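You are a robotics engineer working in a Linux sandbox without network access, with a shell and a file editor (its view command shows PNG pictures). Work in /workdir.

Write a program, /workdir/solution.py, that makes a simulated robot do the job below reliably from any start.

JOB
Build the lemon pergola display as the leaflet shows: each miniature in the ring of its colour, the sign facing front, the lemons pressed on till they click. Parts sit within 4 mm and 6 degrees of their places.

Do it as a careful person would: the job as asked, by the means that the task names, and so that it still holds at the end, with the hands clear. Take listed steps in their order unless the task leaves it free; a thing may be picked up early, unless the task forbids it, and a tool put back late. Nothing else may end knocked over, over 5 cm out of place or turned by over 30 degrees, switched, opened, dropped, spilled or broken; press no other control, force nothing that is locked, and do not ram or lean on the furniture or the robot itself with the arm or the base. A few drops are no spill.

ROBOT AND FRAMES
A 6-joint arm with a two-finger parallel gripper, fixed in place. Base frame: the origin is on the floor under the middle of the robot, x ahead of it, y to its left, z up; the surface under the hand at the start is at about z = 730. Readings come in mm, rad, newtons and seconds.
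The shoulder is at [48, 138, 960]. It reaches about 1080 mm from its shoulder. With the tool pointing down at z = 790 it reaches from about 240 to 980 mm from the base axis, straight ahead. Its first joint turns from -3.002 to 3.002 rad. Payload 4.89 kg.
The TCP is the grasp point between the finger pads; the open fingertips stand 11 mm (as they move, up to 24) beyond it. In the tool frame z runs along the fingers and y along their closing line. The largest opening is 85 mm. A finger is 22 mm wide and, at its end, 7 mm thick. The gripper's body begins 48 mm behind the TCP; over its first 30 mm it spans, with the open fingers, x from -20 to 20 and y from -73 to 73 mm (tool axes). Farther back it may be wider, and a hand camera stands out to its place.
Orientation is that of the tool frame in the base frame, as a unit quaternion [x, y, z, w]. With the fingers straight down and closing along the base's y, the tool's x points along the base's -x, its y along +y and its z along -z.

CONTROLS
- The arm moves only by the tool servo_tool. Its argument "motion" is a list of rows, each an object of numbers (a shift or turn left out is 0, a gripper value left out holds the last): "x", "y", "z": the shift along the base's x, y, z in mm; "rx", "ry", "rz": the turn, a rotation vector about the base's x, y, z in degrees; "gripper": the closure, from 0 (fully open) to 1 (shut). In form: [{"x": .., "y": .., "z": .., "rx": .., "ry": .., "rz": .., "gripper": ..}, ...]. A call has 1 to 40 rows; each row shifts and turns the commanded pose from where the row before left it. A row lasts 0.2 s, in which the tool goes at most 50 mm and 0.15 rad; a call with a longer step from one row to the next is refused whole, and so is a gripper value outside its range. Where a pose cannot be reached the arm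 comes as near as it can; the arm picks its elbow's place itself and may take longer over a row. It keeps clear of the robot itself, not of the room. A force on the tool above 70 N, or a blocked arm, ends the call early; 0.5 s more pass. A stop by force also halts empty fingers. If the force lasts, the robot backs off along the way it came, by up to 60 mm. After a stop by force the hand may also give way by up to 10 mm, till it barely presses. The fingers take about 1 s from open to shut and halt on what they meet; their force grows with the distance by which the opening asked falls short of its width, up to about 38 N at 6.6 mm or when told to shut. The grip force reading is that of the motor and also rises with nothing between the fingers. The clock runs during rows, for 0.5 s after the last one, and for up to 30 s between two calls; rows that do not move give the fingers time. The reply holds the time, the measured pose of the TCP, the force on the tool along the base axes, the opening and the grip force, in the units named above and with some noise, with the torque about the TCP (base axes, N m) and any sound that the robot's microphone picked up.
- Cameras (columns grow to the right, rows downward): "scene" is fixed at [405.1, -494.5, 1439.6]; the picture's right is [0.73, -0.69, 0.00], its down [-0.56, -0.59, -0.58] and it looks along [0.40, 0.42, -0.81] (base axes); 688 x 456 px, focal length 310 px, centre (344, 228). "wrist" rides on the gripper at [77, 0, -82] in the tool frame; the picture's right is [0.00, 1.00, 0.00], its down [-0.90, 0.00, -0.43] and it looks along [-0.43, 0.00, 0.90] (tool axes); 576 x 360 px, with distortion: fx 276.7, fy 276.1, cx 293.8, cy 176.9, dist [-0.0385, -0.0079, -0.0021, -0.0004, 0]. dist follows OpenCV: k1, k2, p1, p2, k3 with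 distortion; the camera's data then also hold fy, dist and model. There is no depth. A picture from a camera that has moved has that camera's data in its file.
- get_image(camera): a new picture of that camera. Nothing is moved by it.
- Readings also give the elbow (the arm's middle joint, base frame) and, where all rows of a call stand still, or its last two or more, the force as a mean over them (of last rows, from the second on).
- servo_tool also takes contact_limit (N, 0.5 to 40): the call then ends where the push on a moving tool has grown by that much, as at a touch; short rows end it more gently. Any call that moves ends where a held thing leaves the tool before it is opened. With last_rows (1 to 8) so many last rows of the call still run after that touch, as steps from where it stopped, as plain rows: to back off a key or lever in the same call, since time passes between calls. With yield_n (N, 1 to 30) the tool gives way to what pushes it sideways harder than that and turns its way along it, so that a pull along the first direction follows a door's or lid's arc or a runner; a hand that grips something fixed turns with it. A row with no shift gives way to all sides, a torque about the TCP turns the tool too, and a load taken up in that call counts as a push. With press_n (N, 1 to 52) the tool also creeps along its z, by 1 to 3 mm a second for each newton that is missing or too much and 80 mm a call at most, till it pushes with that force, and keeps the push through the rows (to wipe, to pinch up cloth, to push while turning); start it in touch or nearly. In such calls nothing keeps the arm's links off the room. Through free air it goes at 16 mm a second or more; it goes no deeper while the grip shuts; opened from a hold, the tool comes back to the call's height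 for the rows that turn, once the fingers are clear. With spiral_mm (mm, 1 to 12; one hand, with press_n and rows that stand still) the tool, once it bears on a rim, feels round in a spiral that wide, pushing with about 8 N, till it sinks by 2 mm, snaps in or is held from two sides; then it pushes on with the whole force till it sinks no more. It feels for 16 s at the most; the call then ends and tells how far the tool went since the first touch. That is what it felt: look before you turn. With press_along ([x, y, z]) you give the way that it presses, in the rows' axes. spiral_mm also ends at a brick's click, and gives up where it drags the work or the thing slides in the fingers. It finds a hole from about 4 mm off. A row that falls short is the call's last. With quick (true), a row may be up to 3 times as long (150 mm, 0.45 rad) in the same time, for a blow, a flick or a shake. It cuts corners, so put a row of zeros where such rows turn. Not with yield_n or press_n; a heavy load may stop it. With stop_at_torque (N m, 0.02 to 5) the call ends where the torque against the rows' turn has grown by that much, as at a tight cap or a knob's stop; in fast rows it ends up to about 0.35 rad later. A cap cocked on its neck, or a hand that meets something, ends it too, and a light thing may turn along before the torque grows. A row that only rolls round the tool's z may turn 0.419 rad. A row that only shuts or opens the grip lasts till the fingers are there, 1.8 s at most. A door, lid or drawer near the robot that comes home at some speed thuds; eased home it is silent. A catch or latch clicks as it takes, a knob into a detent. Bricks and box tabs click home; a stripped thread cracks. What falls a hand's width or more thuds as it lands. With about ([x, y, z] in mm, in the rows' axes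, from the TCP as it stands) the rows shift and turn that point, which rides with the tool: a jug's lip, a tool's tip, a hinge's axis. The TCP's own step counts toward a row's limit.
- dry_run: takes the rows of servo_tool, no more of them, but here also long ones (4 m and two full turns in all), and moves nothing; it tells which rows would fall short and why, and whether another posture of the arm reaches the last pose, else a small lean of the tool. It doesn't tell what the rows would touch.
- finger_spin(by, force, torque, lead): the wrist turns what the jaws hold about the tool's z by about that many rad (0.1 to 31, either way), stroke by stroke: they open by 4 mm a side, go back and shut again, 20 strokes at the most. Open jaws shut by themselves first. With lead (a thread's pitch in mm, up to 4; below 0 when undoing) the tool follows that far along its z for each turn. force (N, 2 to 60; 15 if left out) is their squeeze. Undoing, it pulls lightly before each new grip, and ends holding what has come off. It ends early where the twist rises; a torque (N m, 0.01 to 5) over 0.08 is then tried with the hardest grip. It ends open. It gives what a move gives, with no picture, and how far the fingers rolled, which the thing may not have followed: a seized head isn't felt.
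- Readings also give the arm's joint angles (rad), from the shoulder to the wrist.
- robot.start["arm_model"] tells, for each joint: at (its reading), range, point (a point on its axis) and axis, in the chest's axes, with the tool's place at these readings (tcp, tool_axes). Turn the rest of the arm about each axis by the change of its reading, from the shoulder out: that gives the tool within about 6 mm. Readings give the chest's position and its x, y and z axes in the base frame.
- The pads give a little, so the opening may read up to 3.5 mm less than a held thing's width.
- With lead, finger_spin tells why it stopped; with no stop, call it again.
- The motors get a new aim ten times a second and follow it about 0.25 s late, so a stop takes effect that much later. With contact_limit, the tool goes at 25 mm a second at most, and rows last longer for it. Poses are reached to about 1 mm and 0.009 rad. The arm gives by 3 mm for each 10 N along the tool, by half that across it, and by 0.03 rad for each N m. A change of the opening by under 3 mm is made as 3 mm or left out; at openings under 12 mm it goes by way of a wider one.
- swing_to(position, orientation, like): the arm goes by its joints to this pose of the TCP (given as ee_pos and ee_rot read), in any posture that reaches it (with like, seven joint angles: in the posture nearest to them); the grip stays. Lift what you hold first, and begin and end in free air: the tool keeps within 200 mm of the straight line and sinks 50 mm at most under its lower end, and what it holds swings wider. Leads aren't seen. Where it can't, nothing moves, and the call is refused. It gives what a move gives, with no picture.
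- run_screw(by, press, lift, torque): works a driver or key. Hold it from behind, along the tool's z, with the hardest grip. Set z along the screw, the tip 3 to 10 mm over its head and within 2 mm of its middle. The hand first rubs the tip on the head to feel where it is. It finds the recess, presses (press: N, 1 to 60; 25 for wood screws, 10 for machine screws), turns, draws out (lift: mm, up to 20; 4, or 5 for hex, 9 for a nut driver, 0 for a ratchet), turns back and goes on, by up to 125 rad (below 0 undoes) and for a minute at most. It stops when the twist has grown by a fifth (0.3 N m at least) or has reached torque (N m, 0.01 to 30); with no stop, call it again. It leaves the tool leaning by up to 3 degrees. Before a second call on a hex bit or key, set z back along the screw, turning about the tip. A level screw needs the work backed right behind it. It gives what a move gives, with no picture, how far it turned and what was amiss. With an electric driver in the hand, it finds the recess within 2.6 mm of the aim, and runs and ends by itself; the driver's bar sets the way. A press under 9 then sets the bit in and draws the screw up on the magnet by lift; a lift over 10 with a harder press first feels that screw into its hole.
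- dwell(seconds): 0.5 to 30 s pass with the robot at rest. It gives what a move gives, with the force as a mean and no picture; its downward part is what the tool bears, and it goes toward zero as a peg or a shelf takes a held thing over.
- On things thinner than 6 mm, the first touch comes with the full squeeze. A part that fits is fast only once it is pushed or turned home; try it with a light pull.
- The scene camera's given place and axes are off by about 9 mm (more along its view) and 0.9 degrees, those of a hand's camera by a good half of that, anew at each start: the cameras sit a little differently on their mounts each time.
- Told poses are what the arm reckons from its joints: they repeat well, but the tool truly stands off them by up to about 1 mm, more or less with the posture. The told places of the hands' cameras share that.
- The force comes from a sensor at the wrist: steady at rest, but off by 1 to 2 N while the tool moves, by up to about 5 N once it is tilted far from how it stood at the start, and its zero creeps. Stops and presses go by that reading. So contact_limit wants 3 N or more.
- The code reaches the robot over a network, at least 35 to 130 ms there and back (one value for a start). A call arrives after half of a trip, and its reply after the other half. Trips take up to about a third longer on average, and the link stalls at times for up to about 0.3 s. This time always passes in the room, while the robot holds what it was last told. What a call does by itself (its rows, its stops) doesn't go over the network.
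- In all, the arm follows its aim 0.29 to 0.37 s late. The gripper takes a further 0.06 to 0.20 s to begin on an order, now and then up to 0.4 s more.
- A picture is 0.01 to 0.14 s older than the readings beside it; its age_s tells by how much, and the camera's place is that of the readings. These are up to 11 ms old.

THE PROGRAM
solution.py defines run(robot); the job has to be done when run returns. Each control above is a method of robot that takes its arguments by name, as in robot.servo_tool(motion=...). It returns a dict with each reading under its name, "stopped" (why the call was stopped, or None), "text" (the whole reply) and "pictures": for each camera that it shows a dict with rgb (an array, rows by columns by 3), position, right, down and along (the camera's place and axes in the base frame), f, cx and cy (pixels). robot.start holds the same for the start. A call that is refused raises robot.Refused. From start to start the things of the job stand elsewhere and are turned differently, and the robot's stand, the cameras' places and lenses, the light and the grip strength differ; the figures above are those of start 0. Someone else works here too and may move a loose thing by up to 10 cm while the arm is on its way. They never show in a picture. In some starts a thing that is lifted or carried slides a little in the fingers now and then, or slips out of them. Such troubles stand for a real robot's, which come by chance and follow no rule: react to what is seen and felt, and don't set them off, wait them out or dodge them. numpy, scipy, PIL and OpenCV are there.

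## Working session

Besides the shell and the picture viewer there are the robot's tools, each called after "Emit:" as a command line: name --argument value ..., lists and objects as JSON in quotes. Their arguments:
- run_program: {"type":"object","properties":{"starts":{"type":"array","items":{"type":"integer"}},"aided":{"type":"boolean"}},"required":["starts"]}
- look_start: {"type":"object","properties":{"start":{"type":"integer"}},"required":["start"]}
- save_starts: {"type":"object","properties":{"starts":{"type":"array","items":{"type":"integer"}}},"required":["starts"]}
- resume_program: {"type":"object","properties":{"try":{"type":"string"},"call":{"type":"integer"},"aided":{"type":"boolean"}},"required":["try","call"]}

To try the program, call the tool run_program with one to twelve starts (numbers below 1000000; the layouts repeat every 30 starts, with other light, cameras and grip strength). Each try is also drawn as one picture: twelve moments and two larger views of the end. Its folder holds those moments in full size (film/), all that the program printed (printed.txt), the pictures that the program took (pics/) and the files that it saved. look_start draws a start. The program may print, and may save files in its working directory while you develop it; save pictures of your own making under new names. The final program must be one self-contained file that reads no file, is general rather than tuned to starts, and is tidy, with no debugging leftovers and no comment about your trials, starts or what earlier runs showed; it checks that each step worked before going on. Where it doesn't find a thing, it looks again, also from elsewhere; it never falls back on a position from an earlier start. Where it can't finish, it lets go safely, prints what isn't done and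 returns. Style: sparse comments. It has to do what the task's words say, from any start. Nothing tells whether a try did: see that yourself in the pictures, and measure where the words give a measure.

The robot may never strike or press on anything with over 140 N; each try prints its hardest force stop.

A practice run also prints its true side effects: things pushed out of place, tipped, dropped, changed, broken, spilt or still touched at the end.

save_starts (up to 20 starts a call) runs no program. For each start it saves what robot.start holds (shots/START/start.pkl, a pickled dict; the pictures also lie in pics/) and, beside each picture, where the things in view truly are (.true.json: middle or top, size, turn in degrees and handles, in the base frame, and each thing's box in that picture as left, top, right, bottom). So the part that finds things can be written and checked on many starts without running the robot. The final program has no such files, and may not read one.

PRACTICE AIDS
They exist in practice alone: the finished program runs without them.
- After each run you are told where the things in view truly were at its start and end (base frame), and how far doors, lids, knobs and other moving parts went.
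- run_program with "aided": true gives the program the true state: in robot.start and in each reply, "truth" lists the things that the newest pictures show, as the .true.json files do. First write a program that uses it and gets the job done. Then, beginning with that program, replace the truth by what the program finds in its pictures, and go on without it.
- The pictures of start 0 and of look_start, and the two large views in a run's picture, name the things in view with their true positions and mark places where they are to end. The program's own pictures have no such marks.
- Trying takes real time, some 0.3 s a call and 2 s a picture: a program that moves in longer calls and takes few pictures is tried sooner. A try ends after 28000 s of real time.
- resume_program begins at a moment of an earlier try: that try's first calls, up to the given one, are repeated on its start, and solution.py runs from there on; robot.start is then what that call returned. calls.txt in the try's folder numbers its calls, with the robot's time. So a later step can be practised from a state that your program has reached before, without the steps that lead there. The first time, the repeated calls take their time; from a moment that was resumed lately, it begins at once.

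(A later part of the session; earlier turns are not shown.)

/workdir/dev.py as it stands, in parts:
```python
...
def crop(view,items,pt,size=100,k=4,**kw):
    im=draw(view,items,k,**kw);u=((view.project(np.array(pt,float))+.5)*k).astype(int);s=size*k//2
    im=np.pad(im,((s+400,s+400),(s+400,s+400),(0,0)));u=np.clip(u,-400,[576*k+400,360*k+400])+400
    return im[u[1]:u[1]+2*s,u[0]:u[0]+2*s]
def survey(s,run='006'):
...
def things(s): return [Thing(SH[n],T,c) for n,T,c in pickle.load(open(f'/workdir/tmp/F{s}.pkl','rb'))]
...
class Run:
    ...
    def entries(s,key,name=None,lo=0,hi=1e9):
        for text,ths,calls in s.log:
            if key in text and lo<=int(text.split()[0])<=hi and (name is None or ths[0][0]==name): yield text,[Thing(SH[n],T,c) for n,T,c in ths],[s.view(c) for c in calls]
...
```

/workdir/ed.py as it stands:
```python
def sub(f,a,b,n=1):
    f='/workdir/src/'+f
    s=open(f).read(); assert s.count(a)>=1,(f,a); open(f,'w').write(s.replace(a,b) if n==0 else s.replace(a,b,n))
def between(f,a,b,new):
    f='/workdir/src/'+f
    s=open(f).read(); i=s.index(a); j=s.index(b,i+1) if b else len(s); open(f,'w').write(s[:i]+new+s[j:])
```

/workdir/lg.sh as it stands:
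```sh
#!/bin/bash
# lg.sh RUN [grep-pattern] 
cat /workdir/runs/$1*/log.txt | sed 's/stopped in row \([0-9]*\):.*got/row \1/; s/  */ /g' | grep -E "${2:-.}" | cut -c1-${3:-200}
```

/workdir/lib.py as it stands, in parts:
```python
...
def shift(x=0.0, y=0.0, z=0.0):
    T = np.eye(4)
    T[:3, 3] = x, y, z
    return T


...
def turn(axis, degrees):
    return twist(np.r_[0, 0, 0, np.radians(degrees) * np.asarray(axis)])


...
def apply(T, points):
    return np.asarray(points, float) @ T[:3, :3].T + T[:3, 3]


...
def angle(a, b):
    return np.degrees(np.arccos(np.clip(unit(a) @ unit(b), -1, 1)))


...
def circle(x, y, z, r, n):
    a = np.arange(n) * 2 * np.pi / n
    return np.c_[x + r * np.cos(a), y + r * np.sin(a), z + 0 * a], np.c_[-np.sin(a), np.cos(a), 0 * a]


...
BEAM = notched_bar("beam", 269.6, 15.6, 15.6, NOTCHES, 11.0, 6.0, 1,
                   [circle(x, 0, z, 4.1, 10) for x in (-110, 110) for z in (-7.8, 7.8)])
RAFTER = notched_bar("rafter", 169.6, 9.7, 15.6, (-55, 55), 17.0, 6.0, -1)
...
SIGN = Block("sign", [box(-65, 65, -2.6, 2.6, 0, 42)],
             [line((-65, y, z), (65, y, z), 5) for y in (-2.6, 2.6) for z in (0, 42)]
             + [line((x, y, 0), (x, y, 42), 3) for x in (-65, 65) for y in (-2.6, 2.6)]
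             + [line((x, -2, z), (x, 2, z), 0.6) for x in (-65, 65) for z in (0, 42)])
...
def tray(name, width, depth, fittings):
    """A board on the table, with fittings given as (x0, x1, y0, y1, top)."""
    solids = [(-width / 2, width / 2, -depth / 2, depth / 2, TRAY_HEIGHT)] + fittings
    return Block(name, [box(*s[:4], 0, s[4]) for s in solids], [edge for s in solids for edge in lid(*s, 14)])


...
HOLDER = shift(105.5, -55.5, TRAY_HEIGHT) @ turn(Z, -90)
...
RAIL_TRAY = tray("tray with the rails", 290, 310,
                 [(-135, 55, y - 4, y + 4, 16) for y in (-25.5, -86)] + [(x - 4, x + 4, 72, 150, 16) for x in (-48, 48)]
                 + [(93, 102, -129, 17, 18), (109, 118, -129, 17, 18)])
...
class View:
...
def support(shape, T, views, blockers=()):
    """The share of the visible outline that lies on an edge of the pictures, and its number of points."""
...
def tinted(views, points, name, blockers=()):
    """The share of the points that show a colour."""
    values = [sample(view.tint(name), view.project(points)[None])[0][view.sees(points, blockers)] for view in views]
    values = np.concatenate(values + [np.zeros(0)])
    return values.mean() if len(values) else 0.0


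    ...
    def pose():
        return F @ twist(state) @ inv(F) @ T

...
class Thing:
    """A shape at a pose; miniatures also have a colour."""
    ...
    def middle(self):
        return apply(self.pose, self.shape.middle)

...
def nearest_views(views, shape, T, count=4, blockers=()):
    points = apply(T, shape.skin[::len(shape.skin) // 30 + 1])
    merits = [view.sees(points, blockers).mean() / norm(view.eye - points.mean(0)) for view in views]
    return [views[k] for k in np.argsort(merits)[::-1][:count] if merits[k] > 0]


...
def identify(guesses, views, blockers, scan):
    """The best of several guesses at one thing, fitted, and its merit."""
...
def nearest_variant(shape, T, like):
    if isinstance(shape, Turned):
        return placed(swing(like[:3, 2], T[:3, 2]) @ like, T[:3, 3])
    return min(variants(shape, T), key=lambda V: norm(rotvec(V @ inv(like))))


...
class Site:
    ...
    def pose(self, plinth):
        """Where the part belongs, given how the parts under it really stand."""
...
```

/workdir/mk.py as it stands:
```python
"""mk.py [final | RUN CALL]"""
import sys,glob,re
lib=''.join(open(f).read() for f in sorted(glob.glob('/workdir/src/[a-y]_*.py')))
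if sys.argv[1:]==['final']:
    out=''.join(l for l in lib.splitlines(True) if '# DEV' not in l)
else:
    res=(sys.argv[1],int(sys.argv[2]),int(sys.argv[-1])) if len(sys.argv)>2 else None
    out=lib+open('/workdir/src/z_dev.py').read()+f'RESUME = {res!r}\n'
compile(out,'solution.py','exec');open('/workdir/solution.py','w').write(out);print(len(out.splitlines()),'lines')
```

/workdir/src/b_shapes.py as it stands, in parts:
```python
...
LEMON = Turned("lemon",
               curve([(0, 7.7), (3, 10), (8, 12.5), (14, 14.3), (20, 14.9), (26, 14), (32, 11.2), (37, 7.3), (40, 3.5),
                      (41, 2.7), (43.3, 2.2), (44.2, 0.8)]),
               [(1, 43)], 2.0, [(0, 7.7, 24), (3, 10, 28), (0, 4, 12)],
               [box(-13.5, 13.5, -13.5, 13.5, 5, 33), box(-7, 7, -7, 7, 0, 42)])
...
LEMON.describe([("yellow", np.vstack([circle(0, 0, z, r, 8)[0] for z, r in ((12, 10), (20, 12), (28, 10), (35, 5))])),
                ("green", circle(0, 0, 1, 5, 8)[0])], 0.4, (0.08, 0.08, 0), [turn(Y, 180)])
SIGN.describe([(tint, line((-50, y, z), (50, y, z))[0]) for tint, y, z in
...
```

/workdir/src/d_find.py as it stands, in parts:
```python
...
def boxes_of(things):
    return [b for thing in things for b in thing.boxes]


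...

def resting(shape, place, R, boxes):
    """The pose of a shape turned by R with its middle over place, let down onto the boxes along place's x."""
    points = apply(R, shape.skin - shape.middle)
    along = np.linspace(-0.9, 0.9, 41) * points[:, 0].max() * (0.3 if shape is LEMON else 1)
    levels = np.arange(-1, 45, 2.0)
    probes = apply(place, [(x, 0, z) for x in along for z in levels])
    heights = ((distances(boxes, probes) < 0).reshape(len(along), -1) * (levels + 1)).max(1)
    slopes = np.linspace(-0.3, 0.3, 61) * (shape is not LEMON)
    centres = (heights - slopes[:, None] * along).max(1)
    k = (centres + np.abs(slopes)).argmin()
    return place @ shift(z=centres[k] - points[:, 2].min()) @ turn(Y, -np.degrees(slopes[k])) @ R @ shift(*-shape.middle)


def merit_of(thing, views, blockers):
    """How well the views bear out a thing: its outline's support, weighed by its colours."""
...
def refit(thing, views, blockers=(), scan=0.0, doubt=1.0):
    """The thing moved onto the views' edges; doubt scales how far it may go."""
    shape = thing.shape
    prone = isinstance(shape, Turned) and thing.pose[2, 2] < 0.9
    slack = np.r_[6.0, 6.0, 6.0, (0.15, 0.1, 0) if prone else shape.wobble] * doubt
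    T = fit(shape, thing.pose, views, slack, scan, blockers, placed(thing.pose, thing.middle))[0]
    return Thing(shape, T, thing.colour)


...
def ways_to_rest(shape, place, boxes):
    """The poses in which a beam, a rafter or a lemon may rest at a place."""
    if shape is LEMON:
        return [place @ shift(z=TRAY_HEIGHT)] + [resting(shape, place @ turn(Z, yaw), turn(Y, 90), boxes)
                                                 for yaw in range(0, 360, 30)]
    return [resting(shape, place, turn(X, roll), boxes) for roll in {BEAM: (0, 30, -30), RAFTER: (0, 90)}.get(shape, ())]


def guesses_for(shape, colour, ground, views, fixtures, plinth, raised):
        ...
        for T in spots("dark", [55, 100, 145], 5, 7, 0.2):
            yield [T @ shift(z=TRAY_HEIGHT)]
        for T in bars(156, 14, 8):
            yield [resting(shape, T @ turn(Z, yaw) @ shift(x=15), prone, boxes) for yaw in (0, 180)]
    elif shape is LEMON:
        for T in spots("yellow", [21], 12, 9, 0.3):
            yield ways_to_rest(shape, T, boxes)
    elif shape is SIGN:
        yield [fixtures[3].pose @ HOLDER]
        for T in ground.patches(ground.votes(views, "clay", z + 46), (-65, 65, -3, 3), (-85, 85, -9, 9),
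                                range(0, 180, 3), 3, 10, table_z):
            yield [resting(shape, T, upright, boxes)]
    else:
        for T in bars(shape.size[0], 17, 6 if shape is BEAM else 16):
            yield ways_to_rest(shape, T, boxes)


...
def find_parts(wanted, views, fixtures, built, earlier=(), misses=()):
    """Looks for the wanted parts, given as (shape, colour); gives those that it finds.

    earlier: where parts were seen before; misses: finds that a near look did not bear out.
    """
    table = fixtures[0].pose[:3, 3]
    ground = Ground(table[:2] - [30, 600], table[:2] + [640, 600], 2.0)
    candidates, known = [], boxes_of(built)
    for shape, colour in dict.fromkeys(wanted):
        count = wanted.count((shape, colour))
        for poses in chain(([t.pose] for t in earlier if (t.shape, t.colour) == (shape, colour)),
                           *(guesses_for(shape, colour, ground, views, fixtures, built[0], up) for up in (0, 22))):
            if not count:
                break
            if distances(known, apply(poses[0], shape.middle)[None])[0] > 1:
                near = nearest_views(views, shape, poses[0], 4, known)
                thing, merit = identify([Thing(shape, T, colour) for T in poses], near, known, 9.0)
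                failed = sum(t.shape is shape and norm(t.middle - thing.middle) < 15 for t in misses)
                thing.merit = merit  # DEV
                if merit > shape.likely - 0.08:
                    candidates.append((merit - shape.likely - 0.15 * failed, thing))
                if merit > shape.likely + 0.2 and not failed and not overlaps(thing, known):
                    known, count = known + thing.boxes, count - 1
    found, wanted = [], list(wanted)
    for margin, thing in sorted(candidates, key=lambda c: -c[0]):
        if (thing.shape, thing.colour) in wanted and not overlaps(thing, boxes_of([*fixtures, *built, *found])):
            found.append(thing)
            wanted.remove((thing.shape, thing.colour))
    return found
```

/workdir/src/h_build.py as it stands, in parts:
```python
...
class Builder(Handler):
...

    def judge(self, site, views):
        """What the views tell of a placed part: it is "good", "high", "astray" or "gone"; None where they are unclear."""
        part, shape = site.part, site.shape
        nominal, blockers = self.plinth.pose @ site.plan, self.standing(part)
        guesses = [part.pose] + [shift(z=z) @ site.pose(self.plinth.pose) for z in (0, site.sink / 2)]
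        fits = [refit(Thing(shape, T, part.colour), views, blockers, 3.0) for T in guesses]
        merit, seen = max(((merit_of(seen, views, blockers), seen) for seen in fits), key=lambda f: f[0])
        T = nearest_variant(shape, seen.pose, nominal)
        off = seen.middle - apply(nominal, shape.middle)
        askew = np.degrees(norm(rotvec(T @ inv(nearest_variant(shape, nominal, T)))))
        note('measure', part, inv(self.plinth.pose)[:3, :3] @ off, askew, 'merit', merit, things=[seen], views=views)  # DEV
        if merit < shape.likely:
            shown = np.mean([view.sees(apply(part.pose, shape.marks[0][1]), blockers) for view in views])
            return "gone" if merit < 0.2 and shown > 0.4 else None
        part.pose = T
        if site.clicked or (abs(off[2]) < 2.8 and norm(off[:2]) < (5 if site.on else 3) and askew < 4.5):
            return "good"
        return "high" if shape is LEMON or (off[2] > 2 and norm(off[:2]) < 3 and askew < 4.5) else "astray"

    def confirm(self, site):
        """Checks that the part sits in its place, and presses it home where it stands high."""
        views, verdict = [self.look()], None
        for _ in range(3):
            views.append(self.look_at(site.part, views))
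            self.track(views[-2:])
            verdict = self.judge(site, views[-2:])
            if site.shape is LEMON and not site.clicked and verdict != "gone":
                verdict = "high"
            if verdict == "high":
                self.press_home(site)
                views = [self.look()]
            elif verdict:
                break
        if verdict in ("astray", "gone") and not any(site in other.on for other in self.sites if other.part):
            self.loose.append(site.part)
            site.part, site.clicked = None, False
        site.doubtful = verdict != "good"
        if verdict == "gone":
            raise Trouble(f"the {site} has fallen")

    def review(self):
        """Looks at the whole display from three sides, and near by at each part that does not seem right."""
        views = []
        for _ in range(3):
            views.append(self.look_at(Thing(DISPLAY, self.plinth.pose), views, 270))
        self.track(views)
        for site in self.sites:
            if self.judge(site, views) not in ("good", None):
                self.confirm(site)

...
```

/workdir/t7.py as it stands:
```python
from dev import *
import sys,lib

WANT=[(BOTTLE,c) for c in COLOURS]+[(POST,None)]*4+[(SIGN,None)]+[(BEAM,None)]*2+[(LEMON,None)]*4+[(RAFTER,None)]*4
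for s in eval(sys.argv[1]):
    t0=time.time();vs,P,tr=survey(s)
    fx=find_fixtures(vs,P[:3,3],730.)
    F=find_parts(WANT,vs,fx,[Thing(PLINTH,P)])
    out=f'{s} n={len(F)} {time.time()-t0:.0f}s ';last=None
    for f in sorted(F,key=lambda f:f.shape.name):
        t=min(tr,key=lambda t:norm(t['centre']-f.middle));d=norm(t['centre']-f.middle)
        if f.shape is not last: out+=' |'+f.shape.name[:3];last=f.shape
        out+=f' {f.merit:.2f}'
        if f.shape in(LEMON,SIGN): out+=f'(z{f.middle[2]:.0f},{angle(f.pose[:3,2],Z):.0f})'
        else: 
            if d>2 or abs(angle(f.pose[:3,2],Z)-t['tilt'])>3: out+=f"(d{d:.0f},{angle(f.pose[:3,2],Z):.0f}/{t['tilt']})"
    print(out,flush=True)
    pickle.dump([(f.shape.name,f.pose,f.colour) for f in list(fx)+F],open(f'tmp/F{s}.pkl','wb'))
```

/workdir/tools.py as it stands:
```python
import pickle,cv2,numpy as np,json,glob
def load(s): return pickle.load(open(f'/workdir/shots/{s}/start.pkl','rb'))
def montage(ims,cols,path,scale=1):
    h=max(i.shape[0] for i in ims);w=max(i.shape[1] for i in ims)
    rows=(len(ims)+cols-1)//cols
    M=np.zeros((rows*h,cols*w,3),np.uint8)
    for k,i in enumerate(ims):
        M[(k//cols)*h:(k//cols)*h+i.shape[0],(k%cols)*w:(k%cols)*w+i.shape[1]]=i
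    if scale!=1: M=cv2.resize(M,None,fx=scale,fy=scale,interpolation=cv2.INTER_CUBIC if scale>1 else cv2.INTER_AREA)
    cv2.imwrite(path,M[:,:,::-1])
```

```bash
cd /workdir && ./lg.sh 019 | grep -v -E 'creep|track|hover|shut|firm' | cut -c1-130 | tail -n +8
```

```text
 493 897.3 inspect lemon [580.1 272.0 752.9] [-0.2 -0.4 0.3] tilt 86.21 merit 0.50
 493 897.3 plan 5.85 tilts 41.21 45.00 open 44 [12.0 0.0 32.0]
 501 918.4 in hand slid [-0.4 0.1 0.7] [-0.0 0.1 0.0] merit 0.43
 508 927.4 lowered high 1.22 [0.5 -0.4] [-2.1 -0.5 0.3] [0.1 -0.2 -0.2]
 509 928.7 SOUND heard: snap
 509 928.7 pushed high 0.32 [0.6 -0.6] [-1.5 -0.8 -1.6] [0.2 -0.2 -0.2]
 514 934.9 measure lemon [-0.1 0.5 0.2] 1.09 merit 0.49
 514 934.9 --- checkpoint 17 cpu 3.98
 518 941.3 inspect lemon [536.4 236.9 744.5] [0.5 -0.6 -1.0] tilt 102.91 merit 0.52
 518 941.3 plan 7.22 tilts 42.91 60.00 open 44 [-14.7 0.0 28.5]
 526 959.4 in hand slid [-0.5 0.1 1.0] [0.0 0.1 -0.1] merit 0.32
 530 966.0 lowered high 0.96 [0.2 -0.1] [3.1 -2.9 2.1] [0.1 0.3 0.5]
 531 967.5 SOUND heard: snap
 531 967.5 pushed high -0.48 [0.3 0.1] [3.4 -2.9 -0.8] [0.1 0.2 0.5]
 536 973.4 measure lemon [0.4 0.1 -0.4] 2.90 merit 0.37
 538 976.1 measure lemon [-0.1 0.4 0.3] 1.58 merit 0.51
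 538 976.1 --- checkpoint 18 cpu 6.16
 542 983.0 inspect lemon [637.4 255.8 752.9] [0.1 -0.0 0.4] tilt 86.48 merit 0.51
 542 983.0 plan 6.60 tilts 41.48 45.00 open 44 [-12.0 0.0 32.0]
 550 1001.4 in hand slid [-0.1 0.1 1.6] [-0.0 -0.2 0.0] merit 0.23
 557 1010.6 lowered high 1.27 [0.1 -0.5] [3.2 -2.7 1.9] [0.2 0.4 0.3]
 558 1012.1 SOUND heard: snap
 558 1012.1 pushed high 0.19 [0.4 -0.7] [3.0 -3.2 0.4] [0.3 0.5 0.3]
 563 1017.6 measure lemon [0.6 0.1 0.1] 0.72 merit 0.46
 563 1017.6 --- checkpoint 19 cpu 8.03
 567 1023.2 inspect lemon [576.6 162.2 752.1] [-0.1 0.2 -0.7] tilt 103.32 merit 0.49
 567 1023.2 plan 13.10 tilts 41.03 75.00 open 37 [-16.4 0.0 24.4]
 575 1042.3 in hand slid [0.2 -0.2 0.7] [-0.0 -0.8 0.1] merit 0.24
 581 1050.6 lowered high 1.69 [0.6 -0.1] [2.3 -1.7 0.9] [0.0 0.1 -0.3]
 582 1052.0 SOUND heard: snap
 582 1052.0 pushed high 0.57 [0.7 0.5] [2.2 -1.2 -1.4] [0.0 0.2 -0.3]
 587 1058.8 measure lemon [-0.2 0.7 0.6] 0.50 merit 0.43
 587 1058.8 --- checkpoint 20 cpu 9.86
 593 1068.4 measure yellow miniature [-0.2 0.7 2.4] 0.04 merit 0.07
 593 1068.4 measure orange miniature [-1.4 -1.1 0.4] 0.45 merit 0.70
 593 1068.4 measure green miniature [-0.0 -1.4 1.2] 0.12 merit 0.68
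 593 1068.4 measure blue miniature [-0.1 -2.0 -0.3] 0.07 merit 0.64
 593 1068.4 measure red miniature [-0.3 -1.1 0.9] 0.38 merit 0.07
 593 1068.4 measure sign [-0.7 0.4 -1.0] 2.39 merit 0.77
 593 1068.4 measure post [0.5 -0.1 0.0] 0.56 merit 0.85
 593 1068.4 measure post [0.6 -0.4 11.0] 0.21 merit 0.90
 596 1071.9 measure post [0.0 0.3 11.0] 0.27 merit 0.90
 596 1071.9 TROUBLE the post can't be pressed
 620 1098.7 surveyed 0 0 [-0.4 -0.7 -0.1]
 620 1098.7 --- checkpoint 20 cpu 15.14
 626 1115.0 measure yellow miniature [-0.3 0.7 -0.3] 0.03 merit 0.67
 626 1115.0 measure orange miniature [-1.8 -0.4 -0.9] 0.49 merit 0.69
 626 1115.0 measure green miniature [-0.5 -0.6 -0.2] 0.03 merit 0.68
 626 1115.0 measure blue miniature [-0.3 -0.8 -1.4] 0.03 merit 0.60
 626 1115.0 measure red miniature [-0.6 -0.5 -0.3] 0.42 merit 0.55
 626 1115.0 measure sign [-0.9 0.4 -1.5] 2.44 merit 0.89
 626 1115.0 measure post [0.0 0.2 0.0] 0.28 merit 0.91
 626 1115.0 measure post [0.5 -0.1 0.0] 0.16 merit 0.91
 626 1115.0 measure post [0.2 0.3 11.0] 0.14 merit 0.93
 629 1119.1 measure post [-0.0 -0.2 11.0] 0.27 merit 0.94
 629 1119.1 TROUBLE the post can't be pressed
 653 1145.5 surveyed 0 0 [0.4 -0.4 -0.0]
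 653 1145.5 --- checkpoint 20 cpu 20.27
 659 1160.0 measure yellow miniature [-0.1 0.3 -0.1] 0.01 merit 0.59
 659 1160.0 measure orange miniature [-1.8 -0.4 -1.2] 0.54 merit 0.69
 659 1160.0 measure green miniature [-0.5 -1.0 -1.3] 0.04 merit 0.64
 659 1160.0 measure blue miniature [-0.2 -0.6 -1.4] 0.06 merit 0.66
 659 1160.0 measure red miniature [-0.6 -0.3 -0.5] 0.47 merit 0.58
 659 1160.0 measure sign [-1.0 0.2 -1.0] 2.31 merit 0.88
 659 1160.0 measure post [-0.0 -0.2 11.0] 0.27 merit 0.89
 662 1166.2 measure post [-0.9 -0.4 11.0] 0.12 merit 0.93
 662 1166.2 TROUBLE the post can't be pressed
```

View /workdir/runs/019_start9/film.png

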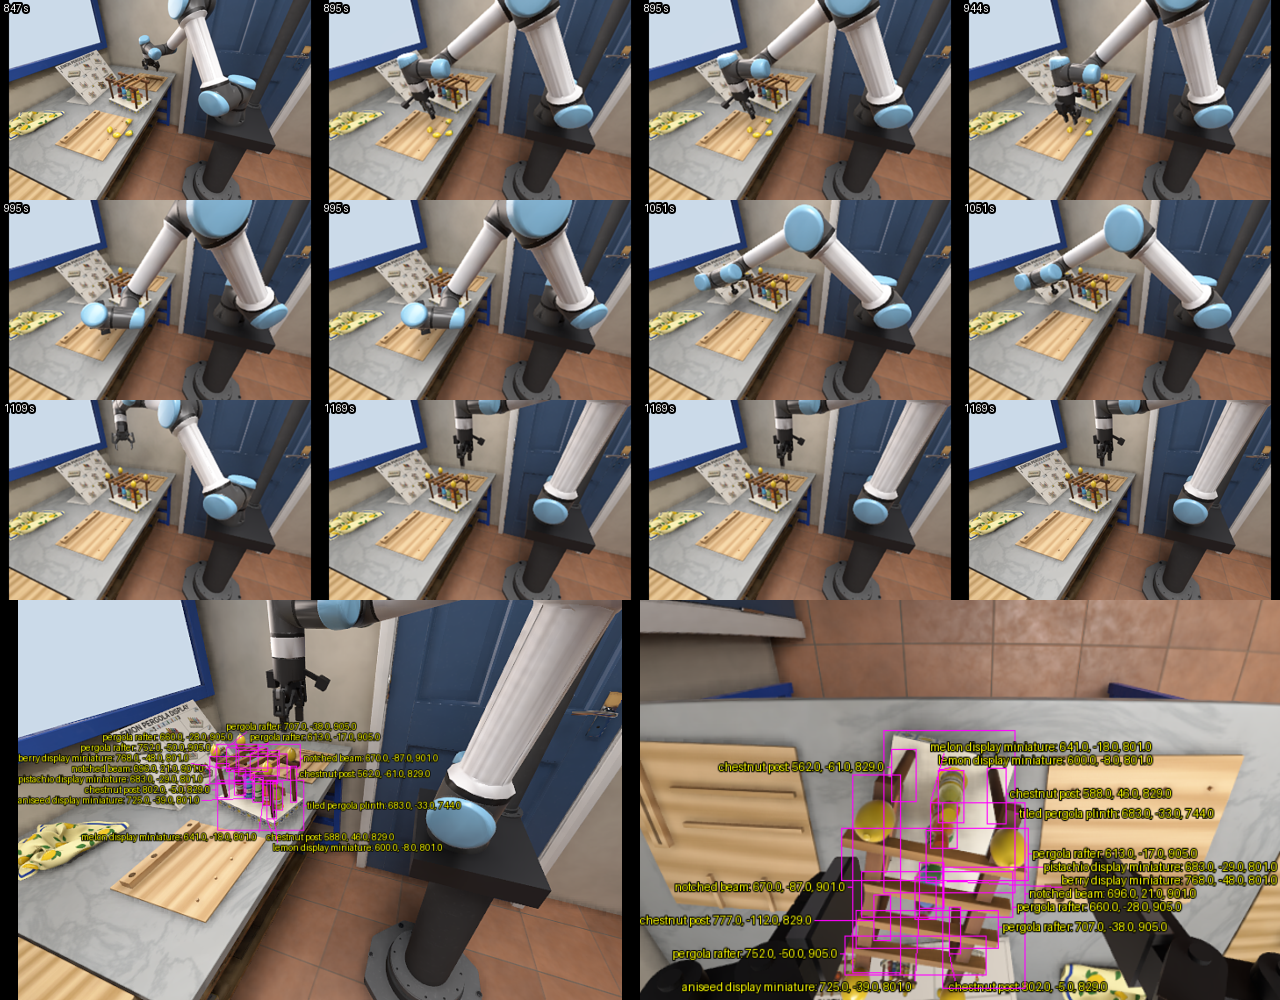

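```bash
cd /workdir && python3 - <<'E'
from dev import *
r=Run('019')
ims=[]
for key in ('inspect','slid','measure'):
  row=[]
  for text,ths,vs in list(r.entries(key,'lemon'))[:4]:
    t=ths[0]
    for v in vs[-1:]:
        row.append(crop(v,[(t.shape,t.pose)],t.middle,100,3));print(key,round(support(t.shape,t.pose,[v])[0],2),[round(tinted([v],apply(t.pose,m[1]),m[0]),2) for m in t.shape.marks])
  ims.append(np.hstack(row))
cv2.imwrite('tmp/a.png',np.vstack(ims)[...,::-1])
E
```

```text
inspect 0.51 [np.float64(0.95), np.float64(0.37)]
inspect 0.52 [np.float64(0.91), np.float64(0.99)]
inspect 0.45 [np.float64(0.96), np.float64(0.28)]
inspect 0.52 [np.float64(0.88), np.float64(0.0)]
slid 0.43 [np.float64(0.99), np.float64(0.0)]
slid 0.32 [np.float64(0.63), np.float64(0.93)]
slid 0.23 [np.float64(0.54), np.float64(0.0)]
slid 0.24 [np.float64(0.52), np.float64(0.15)]
measure 0.37 [np.float64(1.0), np.float64(0.0)]
measure 0.43 [np.float64(0.99), np.float64(0.0)]
measure 0.6 [np.float64(0.93), np.float64(0.0)]
measure 0.46 [np.float64(1.0), np.float64(0.0)]
```

View /workdir/tmp/a.png

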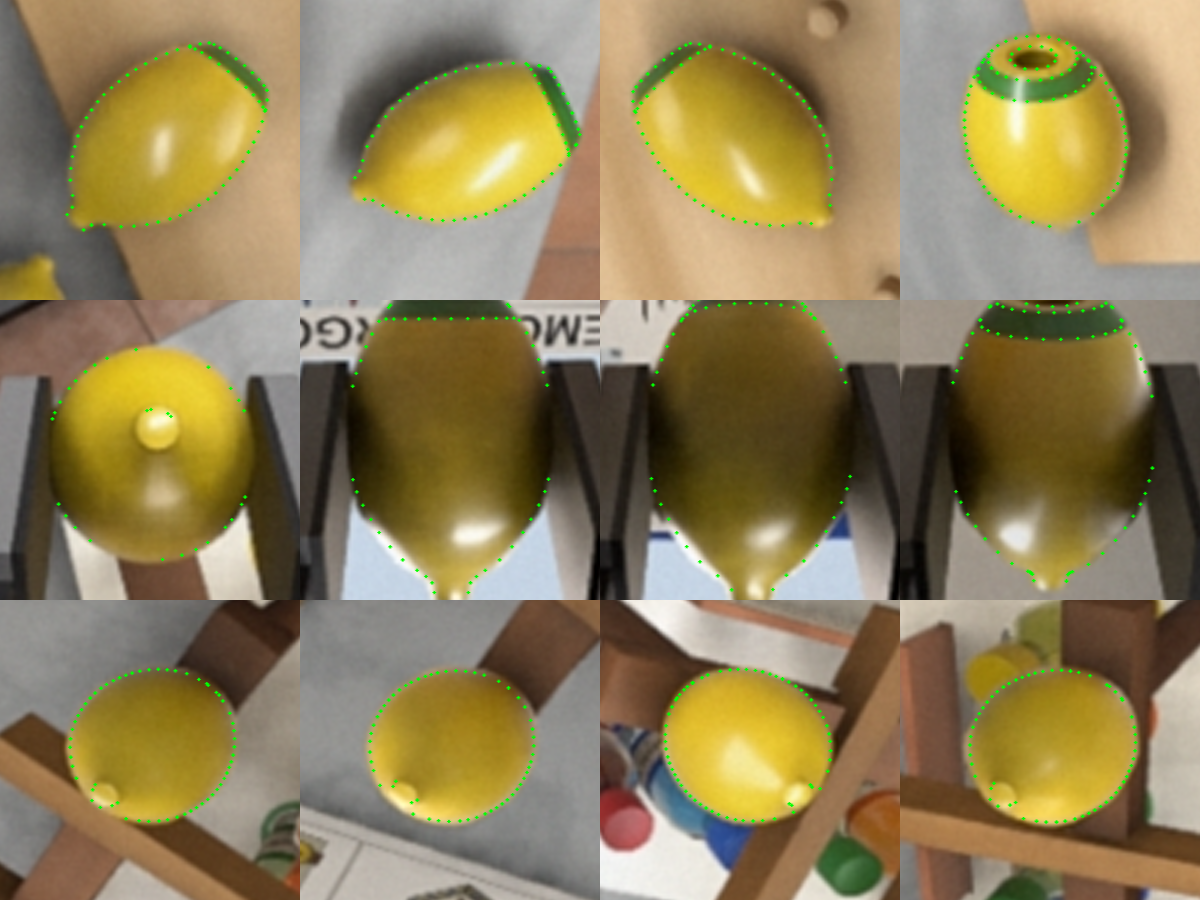

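```bash
cd /workdir && python3 - <<'E'
from dev import *
ims=[]
for s,sh in ((3,SIGN),(8,SIGN),(7,RAFTER),(4,BEAM)):
    vs,P,tr=survey(s);F=things(s);tray=[t for t in F if t.shape is RAIL_TRAY][0]
    if sh is SIGN:
        T=tray.pose@HOLDER;near=nearest_views(vs,sh,T,4);t,m=identify([Thing(sh,T)],near,[],9.)
        print(s,m,t.middle-apply(T,sh.middle),support(sh,t.pose,near),[round(tinted(near,apply(t.pose,m[1]),m[0],[(B,h-1.5) for B,h in t.boxes]),2) for m in sh.marks])
        items=[t];c=t.middle
    else:
        items=[t for t in F if t.shape in (RAFTER,BEAM)]
        c=[t for t in items if t.shape is sh][-1].middle;near=nearest_views(vs,sh,shift(*c),4)
        for t in tr:
            if sh.name in t['name']: print(t['name'],t['centre'],t.get('turn'),t['tilt'])
        print([t.middle.round() for t in items])
    ims.append(np.hstack([crop(v,[(t.shape,t.pose) for t in items],c,133,3) for v in near[:3]])[50:350])
cv2.imwrite('tmp/a.png',np.vstack(ims)[...,::-1])
E
```

```text
3 0.06051162470123291 [ 0.03  2.09 -3.35] (np.float64(0.46489003619073066), 290) [np.float64(0.32), np.float64(0.0), 0.0]
8 0.34156084171117596 [ 0.97 -1.05 -7.91] (np.float64(0.615782671186454), 425) [np.float64(0.49), 0.0, np.float64(0.85)]
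pergola rafter [780.0, -348.0, 754.0] None 5
pergola rafter [741.0, -413.0, 754.0] None 0
pergola rafter [702.0, -459.0, 754.0] None 7
pergola rafter [737.0, -513.0, 754.0] None 0
[array([ 997., -494.,  737.]), array([ 880., -484.,  753.]), array([ 736., -513.,  753.]), array([ 740., -413.,  753.]), array([ 702., -459.,  753.]), array([ 768., -341.,  747.])]
notched beam [886.0, -362.0, 741.0] None 32
notched beam [790.0, -411.0, 754.0] None 0
[array([ 790., -412.,  754.]), array([ 666., -390.,  754.]), array([ 648., -346.,  754.]), array([ 648., -447.,  755.]), array([ 648., -296.,  754.]), array([ 886., -363.,  740.])]
```

View /workdir/tmp/a.png

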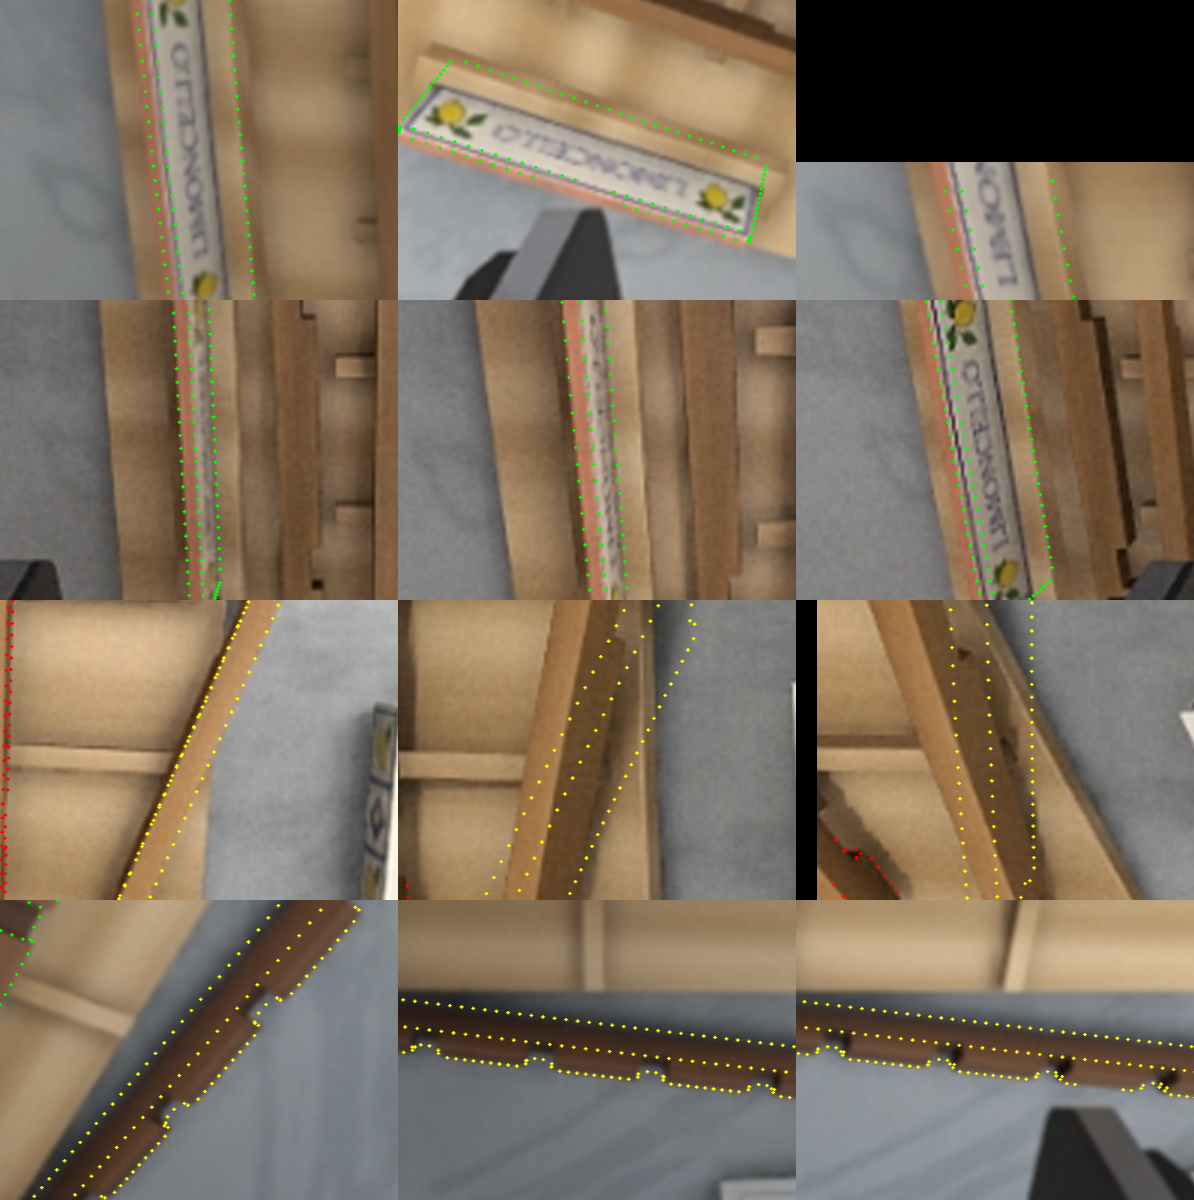

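```bash
cd /workdir && python3 - <<'E'
from ed import *
sub('b_shapes.py','''("green", circle(0, 0, 1, 5, 8)[0])], 0.4,''','''("green", circle(0, 0, 1, 5, 8)[0])], 0.34,''')
sub('d_find.py','def resting(shape, place, R, boxes):','def resting(shape, place, R, boxes, steepest=0.3):')
sub('d_find.py','np.linspace(-0.3, 0.3, 61) * (shape is not LEMON)','np.linspace(-steepest, steepest, 61) * (shape is not LEMON)')
sub('d_find.py','''    return [resting(shape, place, turn(X, roll), boxes) for roll in {BEAM: (0, 30, -30), RAFTER: (0, 90)}.get(shape, ())]''',
'''    poses = [resting(shape, place, turn(X, roll), boxes, steepest)
             for roll in {BEAM: (0, 30, -30), RAFTER: (0, 90)}.get(shape, ()) for steepest in (0.02, 0.3)]
    return poses[::2] + [T for level, T in zip(poses[::2], poses[1::2]) if angle(T[:3, 0], level[:3, 0]) > 2]''')
sub('d_find.py','''    candidates, known = [], boxes_of(built)
''','''    candidates, known, trays = [], boxes_of(built), boxes_of(fixtures[2:])
''')
sub('d_find.py','near, known, 9.0)','near, known + trays, 9.0)')
sub('d_find.py','''        yield [fixtures[3].pose @ HOLDER]
''','''        yield [fixtures[3].pose @ HOLDER @ shift(y=y) for y in (-2, 0, 2)]
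''')
sub('d_find.py','''    slack = np.r_[6.0, 6.0, 6.0, (0.15''','''    slack = np.r_[6.0, 6.0, 2.0 if shape is SIGN else 6.0, (0.15''')
between('h_build.py','''        guesses = [part.pose] + [shift(z=z)''','''        T = nearest_variant(shape, seen.pose''','''        guesses = [(0, part.pose), (0.03, site.pose(self.plinth.pose))]
        if not self.bears(site):
            guesses.append((0.06, shift(z=site.sink / 2) @ guesses[1][1]))
        fits = [(doubt, refit(Thing(shape, T, part.colour), views, blockers, 3.0)) for doubt, T in guesses]
        seen = max(fits, key=lambda f: merit_of(f[1], views, blockers) - f[0])[1]
        merit = merit_of(seen, views, blockers)
''')
sub('h_build.py','''    def judge(self''','''    def bears(self, site):
        return any(site in other.on for other in self.sites if other.part)

    def judge(self''')
sub('h_build.py','''and not any(site in other.on for other in self.sites if other.part):''','''and not self.bears(site):''')
sub('h_build.py','''            if self.judge(site, views) not in ("good", None):''','''            if not self.bears(site) and self.judge(site, views) not in ("good", None):''')
E
bash par.sh t7.py "range(5)" "range(5,10)"; python3 mk.py
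```

```text
0 n=20 44s  |bea 0.74 0.69 |lem 0.60(z754,83) 0.53(z746,96) 0.52(z754,86) 0.48(z754,78) |min 0.58 0.56(d3,0/0) 0.54 0.53 0.49 |pos 0.82 0.78 0.77 0.76 |raf 0.70 0.64 0.62 0.57 |sig 0.73(z761,1)
1 n=20 58s  |bea 0.77 0.74 |lem 0.63(z753,80) 0.58(z744,102) 0.56(z748,89) 0.53(z748,62) |min 0.60 0.52 0.50 0.49 0.44 |pos 0.81 0.80 0.78 0.78 |raf 0.66 0.64 0.61 0.58 |sig 0.63(z758,0)
2 n=20 34s  |bea 0.77 0.77 |lem 0.65(z754,82) 0.62(z746,99) 0.60(z753,81) 0.50(z760,4) |min 0.65 0.59 0.57 0.57 0.51 |pos 0.87 0.81 0.81 0.79 |raf 0.71 0.70 0.66 0.65 |sig 0.63(z759,1)
3 n=20 17s  |bea 0.78 0.73 |lem 0.66(z744,98) 0.64(z754,81) 0.61(z753,87) 0.58(z753,82) |min 0.65 0.59 0.59 0.56 0.54 |pos 0.86 0.83 0.82 0.81 |raf 0.79 0.71 0.71 0.70 |sig 0.65(z757,1)
4 n=20 48s  |bea 0.75 0.56 |lem 0.58(z753,84) 0.58(z753,87) 0.56(z753,87) 0.54(z744,103) |min 0.63 0.56 0.55 0.54 0.50 |pos 0.88 0.85 0.84 0.83 |raf 0.70 0.67 0.67 0.62 |sig 0.44(z756,0)
5 n=20 45s  |bea 0.77 0.76 |lem 0.65(z754,83) 0.57(z745,90) 0.54(z753,85) 0.45(z745,90) |min 0.62 0.58 0.57 0.56 0.49 |pos 0.83 0.81 0.75 0.53 |raf 0.72 0.65 0.64 0.62 |sig 0.62(z755,0)
6 n=20 35s  |bea 0.75 0.75 |lem 0.65(z753,82) 0.57(z753,83) 0.46(z746,96) 0.42(z760,1) |min 0.65 0.61 0.60 0.58 0.52 |pos 0.88 0.84 0.83 0.83 |raf 0.77 0.69 0.68 0.66 |sig 0.71(z758,0)
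7 n=20 23s  |bea 0.83 0.76 |lem 0.71(z755,81) 0.55(z745,106) 0.52(z753,87) 0.49(z744,94) |min 0.67 0.64 0.63 0.62 0.55 |pos 0.83 0.81 0.81 0.76 |raf 0.77 0.76 0.75 0.71 |sig 0.75(z757,1)
8 n=20 14s  |bea 0.84 0.74 |lem 0.70(z752,84) 0.70(z752,86) 0.61(z753,87) 0.60(z753,79) |min 0.72 0.70 0.65 0.63 0.60 |pos 0.89 0.88 0.88 0.87 |raf 0.78 0.77 0.68 0.68 |sig 0.78(z759,1)
9 n=20 25s  |bea 0.79 0.76 |lem 0.61(z752,84) 0.60(z754,81) 0.57(z745,100) 0.55(z754,99) |min 0.64 0.61 0.58 0.56 0.52 |pos 0.89 0.84 0.84 0.79 |raf 0.73 0.71 0.70 0.62 |sig 0.70(z757,1)
1908 lines
```

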